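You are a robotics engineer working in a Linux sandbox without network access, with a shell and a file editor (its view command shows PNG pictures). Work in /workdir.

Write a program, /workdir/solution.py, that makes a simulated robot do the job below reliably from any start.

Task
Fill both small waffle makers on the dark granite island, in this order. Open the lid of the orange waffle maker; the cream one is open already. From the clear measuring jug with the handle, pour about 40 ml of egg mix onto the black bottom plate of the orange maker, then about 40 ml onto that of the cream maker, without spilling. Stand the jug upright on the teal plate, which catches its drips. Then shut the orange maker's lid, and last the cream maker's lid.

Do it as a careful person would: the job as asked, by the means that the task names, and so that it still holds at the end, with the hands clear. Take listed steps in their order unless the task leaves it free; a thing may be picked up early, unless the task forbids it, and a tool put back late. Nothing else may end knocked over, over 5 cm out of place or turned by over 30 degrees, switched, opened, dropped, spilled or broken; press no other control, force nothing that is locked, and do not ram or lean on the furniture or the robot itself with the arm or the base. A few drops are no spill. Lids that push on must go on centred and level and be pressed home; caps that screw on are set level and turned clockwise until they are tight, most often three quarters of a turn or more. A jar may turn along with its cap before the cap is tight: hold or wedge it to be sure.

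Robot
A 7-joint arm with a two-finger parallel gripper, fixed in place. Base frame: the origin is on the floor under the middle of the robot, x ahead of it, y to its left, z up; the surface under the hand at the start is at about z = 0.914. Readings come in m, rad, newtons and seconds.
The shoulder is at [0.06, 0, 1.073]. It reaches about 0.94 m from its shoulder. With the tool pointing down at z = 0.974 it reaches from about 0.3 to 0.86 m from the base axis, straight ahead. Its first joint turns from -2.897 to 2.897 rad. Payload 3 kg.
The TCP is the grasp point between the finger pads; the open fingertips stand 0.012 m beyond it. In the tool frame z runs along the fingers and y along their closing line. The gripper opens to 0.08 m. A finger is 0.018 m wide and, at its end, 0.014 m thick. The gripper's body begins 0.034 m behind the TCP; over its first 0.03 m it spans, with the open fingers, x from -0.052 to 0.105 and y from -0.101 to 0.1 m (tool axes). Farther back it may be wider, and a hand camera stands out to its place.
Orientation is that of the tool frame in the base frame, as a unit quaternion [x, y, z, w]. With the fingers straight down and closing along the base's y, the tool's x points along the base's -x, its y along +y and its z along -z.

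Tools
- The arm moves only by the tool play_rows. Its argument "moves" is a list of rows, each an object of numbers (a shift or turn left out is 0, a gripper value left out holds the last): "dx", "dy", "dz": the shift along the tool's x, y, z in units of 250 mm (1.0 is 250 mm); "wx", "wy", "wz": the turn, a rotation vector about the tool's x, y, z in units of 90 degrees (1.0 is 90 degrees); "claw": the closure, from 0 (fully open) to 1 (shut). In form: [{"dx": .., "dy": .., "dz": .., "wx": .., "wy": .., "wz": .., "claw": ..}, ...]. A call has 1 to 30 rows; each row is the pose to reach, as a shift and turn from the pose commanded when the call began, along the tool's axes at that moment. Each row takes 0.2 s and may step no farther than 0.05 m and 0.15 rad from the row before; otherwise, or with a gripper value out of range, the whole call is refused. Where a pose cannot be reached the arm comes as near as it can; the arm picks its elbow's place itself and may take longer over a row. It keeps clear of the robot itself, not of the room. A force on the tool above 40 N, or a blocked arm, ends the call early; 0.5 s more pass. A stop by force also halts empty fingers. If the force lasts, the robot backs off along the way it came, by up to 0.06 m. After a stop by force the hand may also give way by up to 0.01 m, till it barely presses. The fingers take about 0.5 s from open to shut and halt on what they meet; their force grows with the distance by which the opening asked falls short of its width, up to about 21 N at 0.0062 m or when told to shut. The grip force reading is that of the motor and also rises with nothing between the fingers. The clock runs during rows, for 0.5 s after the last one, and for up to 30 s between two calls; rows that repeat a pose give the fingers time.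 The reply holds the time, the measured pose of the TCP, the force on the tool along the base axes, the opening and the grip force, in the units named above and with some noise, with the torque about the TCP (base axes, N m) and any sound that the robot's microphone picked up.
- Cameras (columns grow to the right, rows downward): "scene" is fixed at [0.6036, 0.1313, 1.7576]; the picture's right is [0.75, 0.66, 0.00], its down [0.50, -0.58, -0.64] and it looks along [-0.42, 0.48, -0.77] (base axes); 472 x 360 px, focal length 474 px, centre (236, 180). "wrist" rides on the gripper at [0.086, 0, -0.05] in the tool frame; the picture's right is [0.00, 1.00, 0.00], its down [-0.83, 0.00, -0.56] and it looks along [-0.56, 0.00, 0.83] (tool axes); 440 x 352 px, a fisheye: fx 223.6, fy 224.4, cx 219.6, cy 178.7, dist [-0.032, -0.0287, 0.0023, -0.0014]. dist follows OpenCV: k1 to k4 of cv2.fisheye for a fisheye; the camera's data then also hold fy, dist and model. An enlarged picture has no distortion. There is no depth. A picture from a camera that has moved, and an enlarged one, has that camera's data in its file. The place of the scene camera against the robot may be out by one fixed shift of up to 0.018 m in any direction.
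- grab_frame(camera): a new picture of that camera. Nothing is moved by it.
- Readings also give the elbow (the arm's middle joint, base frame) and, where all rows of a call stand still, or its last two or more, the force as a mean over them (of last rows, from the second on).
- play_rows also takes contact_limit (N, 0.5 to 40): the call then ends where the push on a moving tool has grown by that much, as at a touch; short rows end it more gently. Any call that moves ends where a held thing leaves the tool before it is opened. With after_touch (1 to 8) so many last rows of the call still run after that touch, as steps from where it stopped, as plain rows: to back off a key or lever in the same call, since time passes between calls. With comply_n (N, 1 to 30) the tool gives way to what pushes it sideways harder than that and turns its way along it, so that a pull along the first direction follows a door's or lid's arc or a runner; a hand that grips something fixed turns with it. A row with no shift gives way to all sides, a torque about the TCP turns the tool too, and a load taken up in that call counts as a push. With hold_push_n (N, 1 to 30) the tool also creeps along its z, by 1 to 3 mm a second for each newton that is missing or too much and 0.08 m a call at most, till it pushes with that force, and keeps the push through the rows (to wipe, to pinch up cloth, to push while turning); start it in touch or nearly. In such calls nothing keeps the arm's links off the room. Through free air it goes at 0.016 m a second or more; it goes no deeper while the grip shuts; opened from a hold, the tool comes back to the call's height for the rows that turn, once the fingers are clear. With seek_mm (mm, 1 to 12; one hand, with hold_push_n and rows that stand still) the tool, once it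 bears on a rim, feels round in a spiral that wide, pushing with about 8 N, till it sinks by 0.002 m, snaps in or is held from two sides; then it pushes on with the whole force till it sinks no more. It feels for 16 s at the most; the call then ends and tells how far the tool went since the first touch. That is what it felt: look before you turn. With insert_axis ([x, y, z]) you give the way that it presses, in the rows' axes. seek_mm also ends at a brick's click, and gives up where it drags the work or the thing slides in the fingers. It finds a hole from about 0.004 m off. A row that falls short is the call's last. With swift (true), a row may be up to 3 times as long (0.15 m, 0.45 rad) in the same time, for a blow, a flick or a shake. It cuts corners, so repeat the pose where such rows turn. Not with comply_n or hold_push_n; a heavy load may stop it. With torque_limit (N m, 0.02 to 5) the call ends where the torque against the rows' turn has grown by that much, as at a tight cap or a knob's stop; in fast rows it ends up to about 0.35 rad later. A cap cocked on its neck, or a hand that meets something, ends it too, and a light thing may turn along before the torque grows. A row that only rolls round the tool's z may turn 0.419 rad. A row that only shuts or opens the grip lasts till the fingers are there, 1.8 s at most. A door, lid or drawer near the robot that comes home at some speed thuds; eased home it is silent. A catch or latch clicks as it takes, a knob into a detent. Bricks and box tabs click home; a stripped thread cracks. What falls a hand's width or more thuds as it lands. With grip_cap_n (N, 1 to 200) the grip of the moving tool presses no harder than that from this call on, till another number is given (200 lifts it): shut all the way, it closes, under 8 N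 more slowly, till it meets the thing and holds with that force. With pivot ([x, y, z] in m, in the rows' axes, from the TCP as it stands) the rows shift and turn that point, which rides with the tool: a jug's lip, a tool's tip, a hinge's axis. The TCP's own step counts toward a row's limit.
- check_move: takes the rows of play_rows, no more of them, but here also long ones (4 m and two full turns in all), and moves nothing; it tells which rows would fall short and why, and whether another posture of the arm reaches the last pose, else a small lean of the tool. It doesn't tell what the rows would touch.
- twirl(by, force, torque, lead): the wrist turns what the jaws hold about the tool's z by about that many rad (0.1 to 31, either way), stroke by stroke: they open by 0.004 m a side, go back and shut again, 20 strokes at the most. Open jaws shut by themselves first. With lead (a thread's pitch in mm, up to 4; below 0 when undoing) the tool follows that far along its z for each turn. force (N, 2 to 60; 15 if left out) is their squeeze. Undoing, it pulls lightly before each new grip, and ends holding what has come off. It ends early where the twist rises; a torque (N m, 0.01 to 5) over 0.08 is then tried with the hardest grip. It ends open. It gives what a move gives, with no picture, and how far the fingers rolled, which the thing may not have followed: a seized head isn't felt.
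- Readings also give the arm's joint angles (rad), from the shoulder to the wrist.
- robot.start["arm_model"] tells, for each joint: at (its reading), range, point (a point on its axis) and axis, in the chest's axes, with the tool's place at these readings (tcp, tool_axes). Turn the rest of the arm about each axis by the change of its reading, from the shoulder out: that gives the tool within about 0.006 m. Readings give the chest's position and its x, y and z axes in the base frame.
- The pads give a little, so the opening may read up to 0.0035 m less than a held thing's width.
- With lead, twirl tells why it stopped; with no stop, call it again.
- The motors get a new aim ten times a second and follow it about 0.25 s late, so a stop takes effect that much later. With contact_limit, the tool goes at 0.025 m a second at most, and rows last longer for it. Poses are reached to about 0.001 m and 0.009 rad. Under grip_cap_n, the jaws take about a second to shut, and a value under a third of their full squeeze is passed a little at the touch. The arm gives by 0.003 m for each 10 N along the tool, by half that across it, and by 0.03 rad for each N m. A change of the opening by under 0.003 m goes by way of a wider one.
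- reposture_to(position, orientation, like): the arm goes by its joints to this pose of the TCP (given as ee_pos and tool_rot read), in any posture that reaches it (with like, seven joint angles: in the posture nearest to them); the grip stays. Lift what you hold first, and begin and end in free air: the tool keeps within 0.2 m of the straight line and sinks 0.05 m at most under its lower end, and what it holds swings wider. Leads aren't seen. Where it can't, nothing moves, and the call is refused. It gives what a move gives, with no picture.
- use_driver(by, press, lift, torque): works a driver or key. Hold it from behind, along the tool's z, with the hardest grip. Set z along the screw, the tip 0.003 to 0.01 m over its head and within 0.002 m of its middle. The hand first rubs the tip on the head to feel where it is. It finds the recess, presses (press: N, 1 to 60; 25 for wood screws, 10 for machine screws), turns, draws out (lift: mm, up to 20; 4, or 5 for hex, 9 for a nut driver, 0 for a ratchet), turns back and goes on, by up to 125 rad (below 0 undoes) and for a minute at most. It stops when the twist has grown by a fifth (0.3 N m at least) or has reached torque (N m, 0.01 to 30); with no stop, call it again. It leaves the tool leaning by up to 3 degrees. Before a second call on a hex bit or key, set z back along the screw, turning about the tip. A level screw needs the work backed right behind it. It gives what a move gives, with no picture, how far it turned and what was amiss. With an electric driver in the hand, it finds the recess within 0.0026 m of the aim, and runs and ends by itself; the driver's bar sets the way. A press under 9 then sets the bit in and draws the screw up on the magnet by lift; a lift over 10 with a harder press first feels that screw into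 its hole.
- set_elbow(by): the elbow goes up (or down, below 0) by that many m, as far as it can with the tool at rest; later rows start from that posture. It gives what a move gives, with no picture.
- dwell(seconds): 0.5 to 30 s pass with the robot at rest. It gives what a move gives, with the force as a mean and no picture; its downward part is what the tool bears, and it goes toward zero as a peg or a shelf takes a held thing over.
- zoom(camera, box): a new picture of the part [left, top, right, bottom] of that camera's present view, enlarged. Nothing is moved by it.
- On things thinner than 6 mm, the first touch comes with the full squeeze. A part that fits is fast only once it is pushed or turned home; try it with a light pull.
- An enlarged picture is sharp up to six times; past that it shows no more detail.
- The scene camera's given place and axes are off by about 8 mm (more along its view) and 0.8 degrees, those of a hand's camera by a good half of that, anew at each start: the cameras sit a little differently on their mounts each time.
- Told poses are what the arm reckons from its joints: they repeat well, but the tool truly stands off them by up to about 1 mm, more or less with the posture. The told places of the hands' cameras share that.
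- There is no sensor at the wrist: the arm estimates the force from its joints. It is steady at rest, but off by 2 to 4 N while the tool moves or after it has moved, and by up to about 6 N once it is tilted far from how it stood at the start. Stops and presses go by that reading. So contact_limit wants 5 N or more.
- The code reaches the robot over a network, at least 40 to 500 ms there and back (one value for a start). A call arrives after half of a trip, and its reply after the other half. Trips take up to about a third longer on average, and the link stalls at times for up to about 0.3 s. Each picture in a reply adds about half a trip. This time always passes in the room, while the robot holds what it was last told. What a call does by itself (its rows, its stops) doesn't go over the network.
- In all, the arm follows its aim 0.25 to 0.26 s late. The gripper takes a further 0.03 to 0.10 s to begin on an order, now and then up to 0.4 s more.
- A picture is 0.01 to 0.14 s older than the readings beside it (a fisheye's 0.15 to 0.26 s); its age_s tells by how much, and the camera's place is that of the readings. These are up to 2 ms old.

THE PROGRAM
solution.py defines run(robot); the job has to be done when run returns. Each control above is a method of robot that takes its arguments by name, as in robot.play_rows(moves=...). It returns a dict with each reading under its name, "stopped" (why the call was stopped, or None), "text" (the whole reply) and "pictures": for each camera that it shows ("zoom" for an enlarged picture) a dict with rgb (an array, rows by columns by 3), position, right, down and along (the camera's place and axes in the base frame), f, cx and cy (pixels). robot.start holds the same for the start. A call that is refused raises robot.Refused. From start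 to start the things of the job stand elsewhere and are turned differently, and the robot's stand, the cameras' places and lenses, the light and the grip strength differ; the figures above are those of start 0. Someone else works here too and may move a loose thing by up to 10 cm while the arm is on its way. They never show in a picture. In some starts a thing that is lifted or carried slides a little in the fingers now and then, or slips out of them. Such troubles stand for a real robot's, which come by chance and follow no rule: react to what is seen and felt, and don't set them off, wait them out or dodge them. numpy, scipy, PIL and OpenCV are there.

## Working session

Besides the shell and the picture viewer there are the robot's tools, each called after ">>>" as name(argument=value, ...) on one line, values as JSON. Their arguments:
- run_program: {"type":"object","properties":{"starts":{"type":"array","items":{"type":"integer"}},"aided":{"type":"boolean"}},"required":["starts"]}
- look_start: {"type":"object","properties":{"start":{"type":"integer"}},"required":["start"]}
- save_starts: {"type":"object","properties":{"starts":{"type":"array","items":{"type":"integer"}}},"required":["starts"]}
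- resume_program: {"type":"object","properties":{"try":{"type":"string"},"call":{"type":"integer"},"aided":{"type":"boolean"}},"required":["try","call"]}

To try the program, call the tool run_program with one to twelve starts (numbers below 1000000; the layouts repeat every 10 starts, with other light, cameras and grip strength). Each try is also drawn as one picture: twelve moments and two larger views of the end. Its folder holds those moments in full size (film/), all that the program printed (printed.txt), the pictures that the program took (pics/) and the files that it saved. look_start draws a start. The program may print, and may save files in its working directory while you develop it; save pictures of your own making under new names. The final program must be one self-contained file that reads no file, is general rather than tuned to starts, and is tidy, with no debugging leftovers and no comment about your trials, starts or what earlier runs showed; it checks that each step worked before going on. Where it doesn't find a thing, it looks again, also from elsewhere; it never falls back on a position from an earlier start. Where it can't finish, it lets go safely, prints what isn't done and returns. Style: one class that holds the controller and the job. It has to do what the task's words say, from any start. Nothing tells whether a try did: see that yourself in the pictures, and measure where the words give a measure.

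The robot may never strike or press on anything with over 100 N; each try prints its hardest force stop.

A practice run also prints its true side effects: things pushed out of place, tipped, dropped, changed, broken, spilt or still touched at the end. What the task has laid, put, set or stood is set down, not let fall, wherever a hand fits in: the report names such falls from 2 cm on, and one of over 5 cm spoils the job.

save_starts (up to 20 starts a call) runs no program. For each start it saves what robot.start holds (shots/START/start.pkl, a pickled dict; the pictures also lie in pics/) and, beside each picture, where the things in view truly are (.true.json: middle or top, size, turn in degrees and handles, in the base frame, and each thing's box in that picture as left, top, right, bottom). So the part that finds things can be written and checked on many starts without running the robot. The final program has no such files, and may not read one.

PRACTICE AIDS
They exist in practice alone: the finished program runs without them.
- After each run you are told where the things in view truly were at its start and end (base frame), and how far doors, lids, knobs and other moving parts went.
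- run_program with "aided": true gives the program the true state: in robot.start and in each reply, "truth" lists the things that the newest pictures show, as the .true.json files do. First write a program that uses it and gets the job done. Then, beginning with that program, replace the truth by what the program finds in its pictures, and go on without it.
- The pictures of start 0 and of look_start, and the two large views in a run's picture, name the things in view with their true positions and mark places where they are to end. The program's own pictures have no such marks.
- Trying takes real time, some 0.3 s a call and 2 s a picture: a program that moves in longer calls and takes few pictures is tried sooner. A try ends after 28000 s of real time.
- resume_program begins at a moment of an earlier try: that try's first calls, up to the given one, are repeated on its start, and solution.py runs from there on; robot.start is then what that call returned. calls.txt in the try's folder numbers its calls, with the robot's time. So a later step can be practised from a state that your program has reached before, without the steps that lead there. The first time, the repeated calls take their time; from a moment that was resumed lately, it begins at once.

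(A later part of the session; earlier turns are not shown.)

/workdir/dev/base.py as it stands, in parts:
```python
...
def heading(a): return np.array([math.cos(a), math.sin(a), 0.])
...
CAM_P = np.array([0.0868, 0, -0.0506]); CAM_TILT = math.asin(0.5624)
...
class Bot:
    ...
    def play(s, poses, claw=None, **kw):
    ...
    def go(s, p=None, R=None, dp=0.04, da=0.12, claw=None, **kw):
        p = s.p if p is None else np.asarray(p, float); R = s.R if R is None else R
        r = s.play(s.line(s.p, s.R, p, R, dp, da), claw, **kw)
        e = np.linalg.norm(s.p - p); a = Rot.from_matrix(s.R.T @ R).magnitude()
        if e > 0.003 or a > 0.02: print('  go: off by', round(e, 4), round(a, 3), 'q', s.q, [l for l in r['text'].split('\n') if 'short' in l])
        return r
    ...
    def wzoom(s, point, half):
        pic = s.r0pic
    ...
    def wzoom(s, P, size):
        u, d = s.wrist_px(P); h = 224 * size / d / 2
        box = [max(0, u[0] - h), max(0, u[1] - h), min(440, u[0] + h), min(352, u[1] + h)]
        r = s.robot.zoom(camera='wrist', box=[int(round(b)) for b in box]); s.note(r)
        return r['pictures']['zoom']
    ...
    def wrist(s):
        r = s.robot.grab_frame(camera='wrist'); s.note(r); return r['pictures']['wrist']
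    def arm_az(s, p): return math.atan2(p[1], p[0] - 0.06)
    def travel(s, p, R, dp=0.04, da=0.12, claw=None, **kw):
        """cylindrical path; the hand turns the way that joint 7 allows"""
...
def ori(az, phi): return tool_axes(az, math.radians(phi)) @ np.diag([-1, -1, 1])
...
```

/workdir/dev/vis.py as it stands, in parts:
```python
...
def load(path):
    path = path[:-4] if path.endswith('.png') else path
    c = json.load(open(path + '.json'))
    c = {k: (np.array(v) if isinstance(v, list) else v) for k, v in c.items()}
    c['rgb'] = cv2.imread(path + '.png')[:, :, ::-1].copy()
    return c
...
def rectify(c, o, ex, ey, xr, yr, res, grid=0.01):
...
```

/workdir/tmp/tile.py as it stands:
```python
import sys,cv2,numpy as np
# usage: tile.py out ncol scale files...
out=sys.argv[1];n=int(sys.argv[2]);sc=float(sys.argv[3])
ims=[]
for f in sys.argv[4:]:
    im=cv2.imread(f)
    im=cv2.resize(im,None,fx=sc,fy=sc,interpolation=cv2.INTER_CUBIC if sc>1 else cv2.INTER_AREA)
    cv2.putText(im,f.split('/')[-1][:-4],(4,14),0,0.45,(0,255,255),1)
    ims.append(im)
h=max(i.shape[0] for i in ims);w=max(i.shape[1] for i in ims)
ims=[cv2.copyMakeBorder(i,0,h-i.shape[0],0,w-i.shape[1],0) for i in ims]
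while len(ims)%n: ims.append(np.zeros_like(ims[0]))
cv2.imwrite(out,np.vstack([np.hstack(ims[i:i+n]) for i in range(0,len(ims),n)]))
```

>>> resume_program(try="007_start9", call=27, aided=true)

```text
start 9: the program ran to its end; ended at 101 s after 43 calls; force stops 0; side effects: jug tipped; jug is still touched; picture: runs/008_start9/film.png
truly, at the start (base frame, m): orange waffle maker lid middle [0.474, 0.413, 0.981], turned to -0.0 degrees (shut 0.0, open 102.0); measuring jug middle [0.097, 0.361, 0.986], turned 0.0 degrees; orange waffle maker middle [0.481, 0.422, 0.942], turned -126.0 degrees; cream waffle maker middle [0.37, 0.495, 0.943], turned -120.0 degrees; side plate middle [0.22, 0.695, 0.924], turned -180.0 degrees; cream waffle maker lid middle [0.417, 0.576, 1.035], turned to 102.0 degrees (shut 0.0, open 102.0); green pinch bowl middle [0.25, 0.425, 0.935], turned -180.0 degrees
truly, at the end (base frame, m): orange waffle maker lid middle [0.544, 0.495, 1.035], turned to 102.0 degrees (shut 0.0, open 102.0); measuring jug middle [0.271, 0.416, 1.071], turned -143.0 degrees; orange waffle maker middle [0.482, 0.425, 0.943], turned -132.0 degrees; cream waffle maker middle [0.37, 0.495, 0.943], turned -120.0 degrees; side plate middle [0.22, 0.695, 0.924], turned -180.0 degrees; cream waffle maker lid middle [0.417, 0.576, 1.035], turned to 102.0 degrees (shut 0.0, open 102.0); green pinch bowl middle [0.25, 0.425, 0.935], turned -180.0 degrees; white pinch bowl middle [0.247, 0.528, 0.935], turned 180.0 degrees; square white bowl middle [0.08, 0.535, 0.945], turned -172.0 degrees; blender cup middle [-0.122, 0.442, 1.195], turned -176.0 degrees; fork middle [0.09, 0.708, 0.925], turned -92.0 degrees; orange waffle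 maker cord middle [0.537, 0.625, 0.919]; cream waffle maker cord middle [0.442, 0.711, 0.919]; blender base middle [-0.125, 0.421, 1.02], turned -176.0 degrees
truly, parts that move: orange waffle maker lid turns from 0 (shut) to 102 (open) degrees: -0 at the start, -0 to 102 on the way, 102 at the end; cream waffle maker lid turns from 0 (shut) to 102 (open) degrees: 102 at the start, 102 to 102 on the way, 102 at the end; pulse key slides from 0 (shut) to 2 (open) mm: -0 at the start, -0 to -0 on the way, -0 at the end; blend key slides from 0 (shut) to 2 (open) mm: -0 at the start, -0 to -0 on the way, -0 at the end
, 0.02], 'yaw': -180.0, 'tilt': 0, 'foot_top_z': [0.914, 0.934]}, 'cream waffle maker lid': {'name': 'cream waffle maker lid', 'centre': [0.417, 0.576, 1.035], 'handles': [[0.425, 0.589, 1.116]], 'moves': 'turns', 'axis': [-0.87, 0.5, 0.0], 'pivot': [0.402, 0.549, 0.966], 'now': 102.0, 'shut_open': [0.0, 102.0]}, 'green pinch bowl': {'name': 'green pinch bowl', 'centre': [0.25, 0.425, 0.935], 'size': [0.081, 0.079, 0.043], 'yaw': -180.0, 'tilt': 0, 'foot_top_z': [0.914, 0.957]}, 'white pinch bowl': {'name': 'white pinch bowl', 'centre': [0.247, 0.528, 0.935], 'size': [0.081, 0.079, 0.043], 'yaw': 180.0, 'tilt': 0, 'foot_top_z': [0.914, 0.957]}, 'square white bowl': {'name': 'square white bowl', 'centre': [0.08, 0.535, 0.945], 'size': [0.165, 0.165, 0.061], 'yaw': -172.0, 'tilt': 0, 'foot_top_z': [0.914, 0.975]}, 'blender cup': {'name': 'blender cup', 'centre': [-0.122, 0.442, 1.195], 'size': [0.097, 0.097, 0.175], 'yaw': -176.0, 'tilt': 180, 'foot_top_z': [1.108, 1.283]}, 'pulse key': {'name': 'pulse key', 'centre': [-0.079, 0.332, 1.016], 'handles': [[-0.079, 0.33, 1.017]], 'moves': 'slides', 'axis': [-0.06, 0.91, -0.4], 'now': -0.0, 'shut_open': [0.0,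 0.002]}, 'blender lid': {'name': 'blender lid', 'centre': [-0.122, 0.442, 1.107], 'size': [0.107, 0.107, 0.038], 'yaw': -176.0, 'tilt': 180, 'foot_top_z': [1.088, 1.126]}, 'blend key': {'name': 'blend key', 'centre': [-0.115, 0.33, 1.016], 'handles': [[-0.114, 0.327, 1.017]], 'moves': 'slides', 'axis': [-0.06, 0.91, -0.4], 'now': -0.0, 'shut_open': [0.0, 0.002]}, 'blender base': {'name': 'blender base', 'centre': [-0.125, 0.421, 1.02], 'size': [0.186, 0.229, 0.212], 'yaw': -176.0, 'tilt': 0, 'foot_top_z': [0.914, 1.126]}, 'fork': {'name': 'fork', 'centre': [0.09, 0.708, 0.925], 'size': [0.195, 0.025, 0.022], 'yaw': -92.0, 'tilt': 0, 'foot_top_z': [0.914, 0.936], 'handles': [[0.091, 0.735, 0.921]]}, 'orange waffle maker cord': {'name': 'orange waffle maker cord', 'centre': [0.537, 0.625, 0.919], 'corners': [[0.529, 0.478, 0.936], [0.61, 0.704, 0.92], [0.53, 0.709, 0.917], [0.529, 0.478, 0.936]], 'top_z': 0.937}, 'cream waffle maker cord': {'name': 'cream waffle maker cord', 'centre': [0.442, 0.711, 0.919], 'corners': [[0.406, 0.557, 0.936], [0.583, 0.775, 0.924], [0.442, 0.777, 0.917], [0.377, 0.696, 0.917]], 'top_z': 0.936}, 'orange waffle maker plug': {'name': 'orange waffle maker plug', 'centre': [0.63, 0.649, 0.924], 'size': [0.032, 0.02, 0.067], 'yaw': -160.0, 'tilt': 90, 'foot_top_z': [0.914, 0.934]}}
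```

```bash
cd /workdir; cut -c1-250 runs/008_start9/printed.txt; ls runs/008_start9/pics/*.png | wc -l;  python3 tmp/tile.py tmp/a.png 4 1.05 $(ls runs/008_start9/pics/*.png | tail -n 16)
```

```text
lip in tool [0.1107 0.0011 0.1184]
([0.274, 0.417, 1.057], -143.0, 64, [[0.251, 0.4, 1.132]], [0.947, 1.167])
68 64.3 ([0.276, 0.42, 1.049], -142.0, 68, [[0.257, 0.406, 1.127]], [0.942, 1.157]) chest axes: [[1.0, 0.0, 0.0], [0.0, 1.0, 0.0], [0.0, 0.0, 1.0]] [ 1.876 -0.14  -0.787  1.969  0.002  1.473 -2.69 ]
70 69.3 ([0.277, 0.42, 1.053], -144.0, 70, [[0.26, 0.408, 1.131]], [0.946, 1.16]) chest axes: [[1.0, 0.0, 0.0], [0.0, 1.0, -0.0001], [0.0, 0.0001, 1.0]] [ 1.871 -0.084 -0.803  1.915  0.04   1.531 -2.723]
72 74.5 ([0.279, 0.422, 1.056], -144.0, 72, [[0.264, 0.411, 1.134]], [0.95, 1.161]) chest axes: [[1.0, 0.0, 0.0], [0.0, 1.0, 0.0], [0.0, 0.0, 1.0]] [ 1.861 -0.04  -0.817  1.871  0.08   1.567 -2.752]
73 79.3 ([0.279, 0.422, 1.057], -143.0, 73, [[0.266, 0.412, 1.136]], [0.953, 1.161]) chest axes: [[1.0, 0.0, -0.0001], [0.0, 1.0, -0.0001], [0.0001, 0.0001, 1.0]] [ 1.85  -0.007 -0.826  1.841  0.112  1.6   -2.78 ]
74 83.9 ([0.281, 0.423, 1.06], -144.0, 73, [[0.268, 0.414, 1.139]], [0.956, 1.164]) chest axes: [[1.0, 0.0, 0.0], [0.0, 1.0, 0.0], [0.0, 0.0, 1.0]] [ 1.845  0.012 -0.829  1.817  0.122  1.621 -2.789]
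75 88.7 ([0.281, 0.423, 1.061], -143.0, 75, [[0.27, 0.415, 1.14]], [0.958, 1.163]) chest axes: [[1.0, 0.0, -0.0001], [0.0, 1.0, -0.0001], [0.0001, 0.0001, 1.0]] [ 1.831  0.052 -0.836  1.784  0.152  1.656 -2.817]
76 93.4 ([0.282, 0.424, 1.063], -143.0, 76, [[0.272, 0.417, 1.143]], [0.961, 1.165]) chest axes: [[1.0, 0.0, 0.0], [0.0, 1.0, 0.0], [0.0, 0.0, 1.0]] [ 1.822  0.072 -0.838  1.761  0.168  1.679 -2.827]
{'orange waffle maker lid': {'name': 'orange waffle maker lid', 'centre': [0.544, 0.495, 1.035], 'handles': [[0.554, 0.506, 1.115]], 'moves': 'turns', 'axis': [-0.75, 0.66, 0.0], 'pivot': [0.523, 0.472, 0.966], 'now': 102.0, 'shut_open': [0.0, 102.0]
26
```

View /workdir/tmp/a.png

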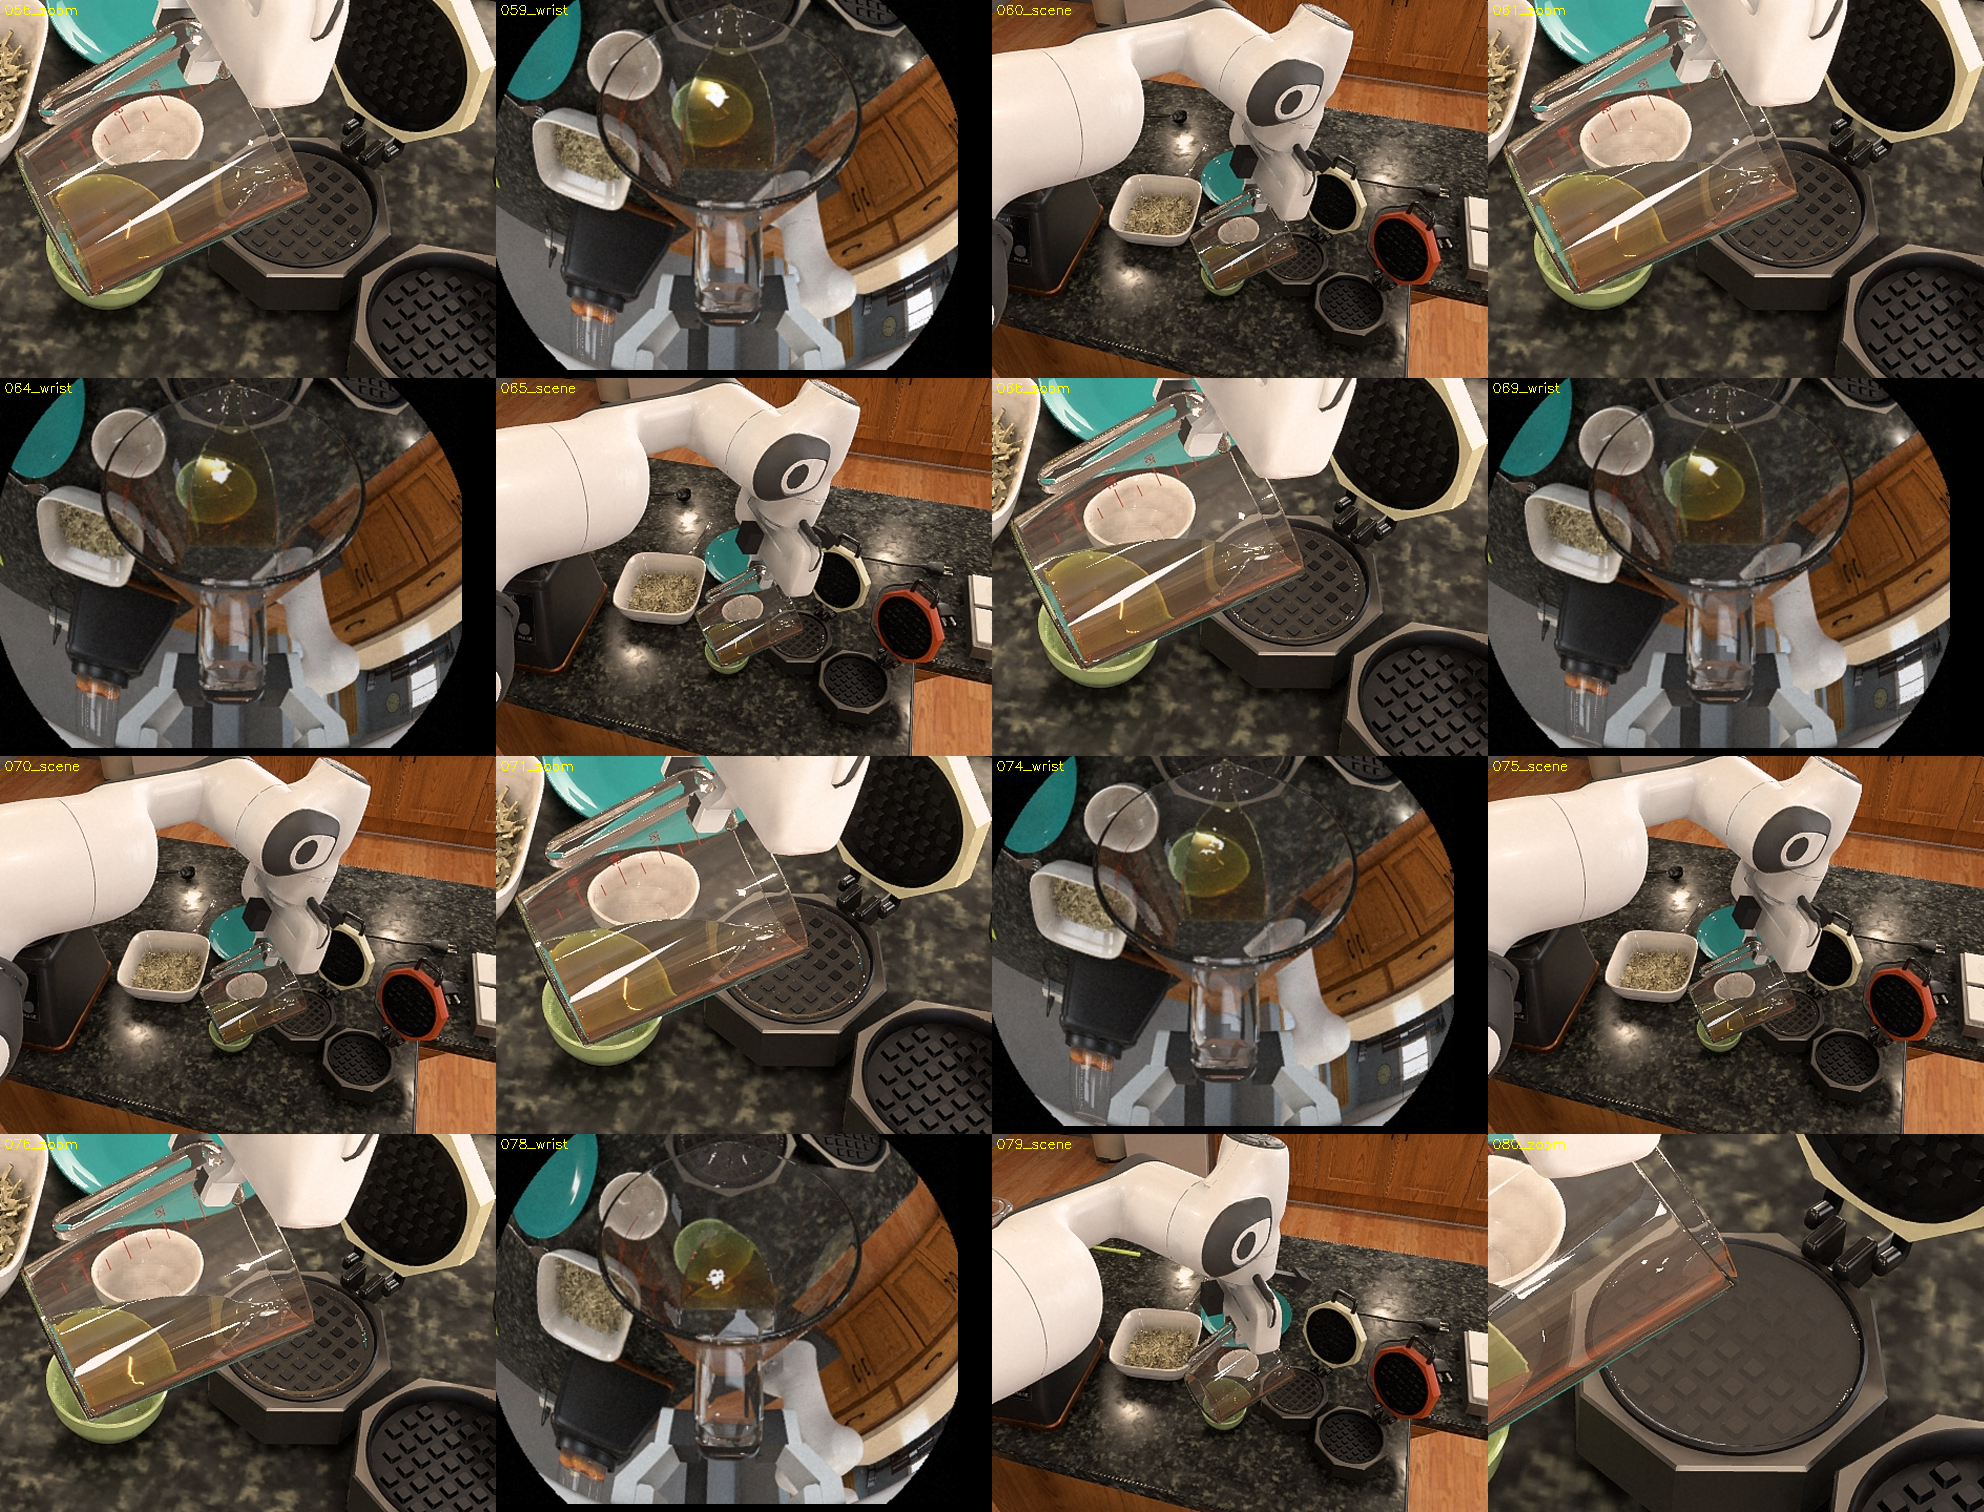

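```bash
cd /workdir
cat > tmp/r2.py <<'E'
import sys; sys.path.insert(0,'dev')
from vis import *
f=heading(math.radians(-120)); o=np.array([0.370,0.495,0.965])+0.0115*f; s=np.cross(Z,f)
ims=[]
for n in sorted(glob.glob('runs/008_start9/pics/*_zoom.png'))[-8:]:
    c=load(n); r=np.array([c['right'][0],c['right'][1],0]); r/=np.linalg.norm(r)
    ims.append(rectify(c,o,r,np.cross(Z,r),(-0.07,0.07),(-0.07,0.07),0.0003,0)[:466,:466])
cv2.imwrite('tmp/a.png',(np.vstack([np.hstack(ims[:4]),np.hstack(ims[4:])]).astype(float)*1.7).clip(0,255).astype(np.uint8))
E
python3 tmp/r2.py
```

```text
(no output)
```

View /workdir/tmp/a.png

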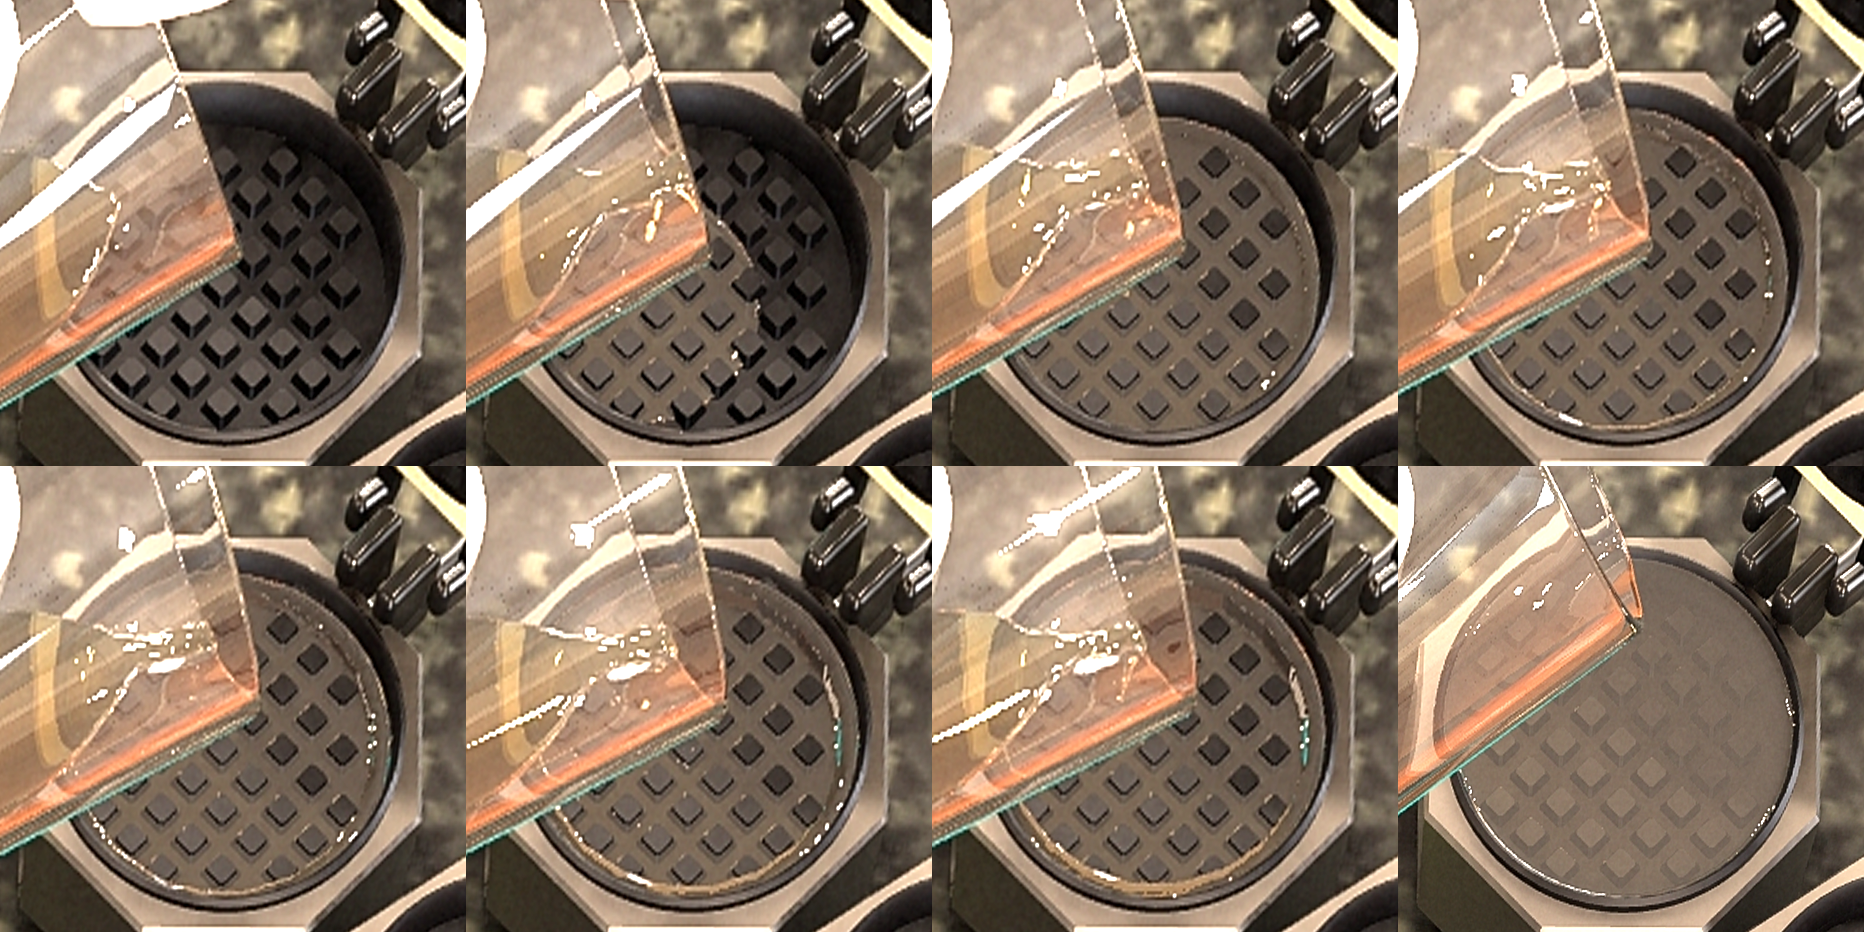

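```bash
cd /workdir; cat > dev/e6.py <<'E'
def run(robot):
    b = Bot(robot)
    T = b.truth
    def above(P, az, z, phi=20, back=0.0):
        R = ori(az, phi)
        eye = np.array([P[0], P[1], z]) + back * heading(az)
        b.travel(eye - R @ CAM_P, R)
        b.play([(b.p, b.R)] * 2)
    b.go(np.array([b.p[0], b.p[1], 1.36]))
    O = np.array(T['orange waffle maker']['centre']); C = np.array(T['cream waffle maker']['centre'])
    J = np.array(T['measuring jug']['centre']); P = np.array(T['side plate']['centre'])
    fa = math.radians(T['orange waffle maker']['yaw']); f = heading(fa)
    M = (O + C) / 2
    above(M + 0.06 * f, b.arm_az(M) - math.pi, 1.36, 5)
    b.wrist(); b.wzoom(O + 0.04 * Z, 0.22); b.wzoom(C + 0.04 * Z, 0.25)
    above(O, b.arm_az(O) - math.pi / 2, 1.27, 15)
    b.wrist(); b.wzoom(O + 0.04 * Z, 0.22)
    above(C + 0.03 * f, b.arm_az(C) - 0.5, 1.28, 20)
    b.wrist(); b.wzoom(C + 0.02 * Z, 0.18); b.wzoom(P, 0.3)
    b.go(np.array([b.p[0], b.p[1], 1.34]))
    above(J, b.arm_az(J) - math.pi / 2, 1.40, 15)
    b.wrist(); b.wzoom(J + 0.07 * Z, 0.24)
    above(J, b.arm_az(J) - math.pi / 2, 1.30, 0, 0.22)
    b.wrist(); b.wzoom(J, 0.24); b.wzoom(J - 0.06 * Z, 0.13)
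    pickle.dump(b.truth, open('truth.pkl', 'wb'))
E
cat dev/base.py dev/e6.py > solution.py
```

```text
(no output)
```

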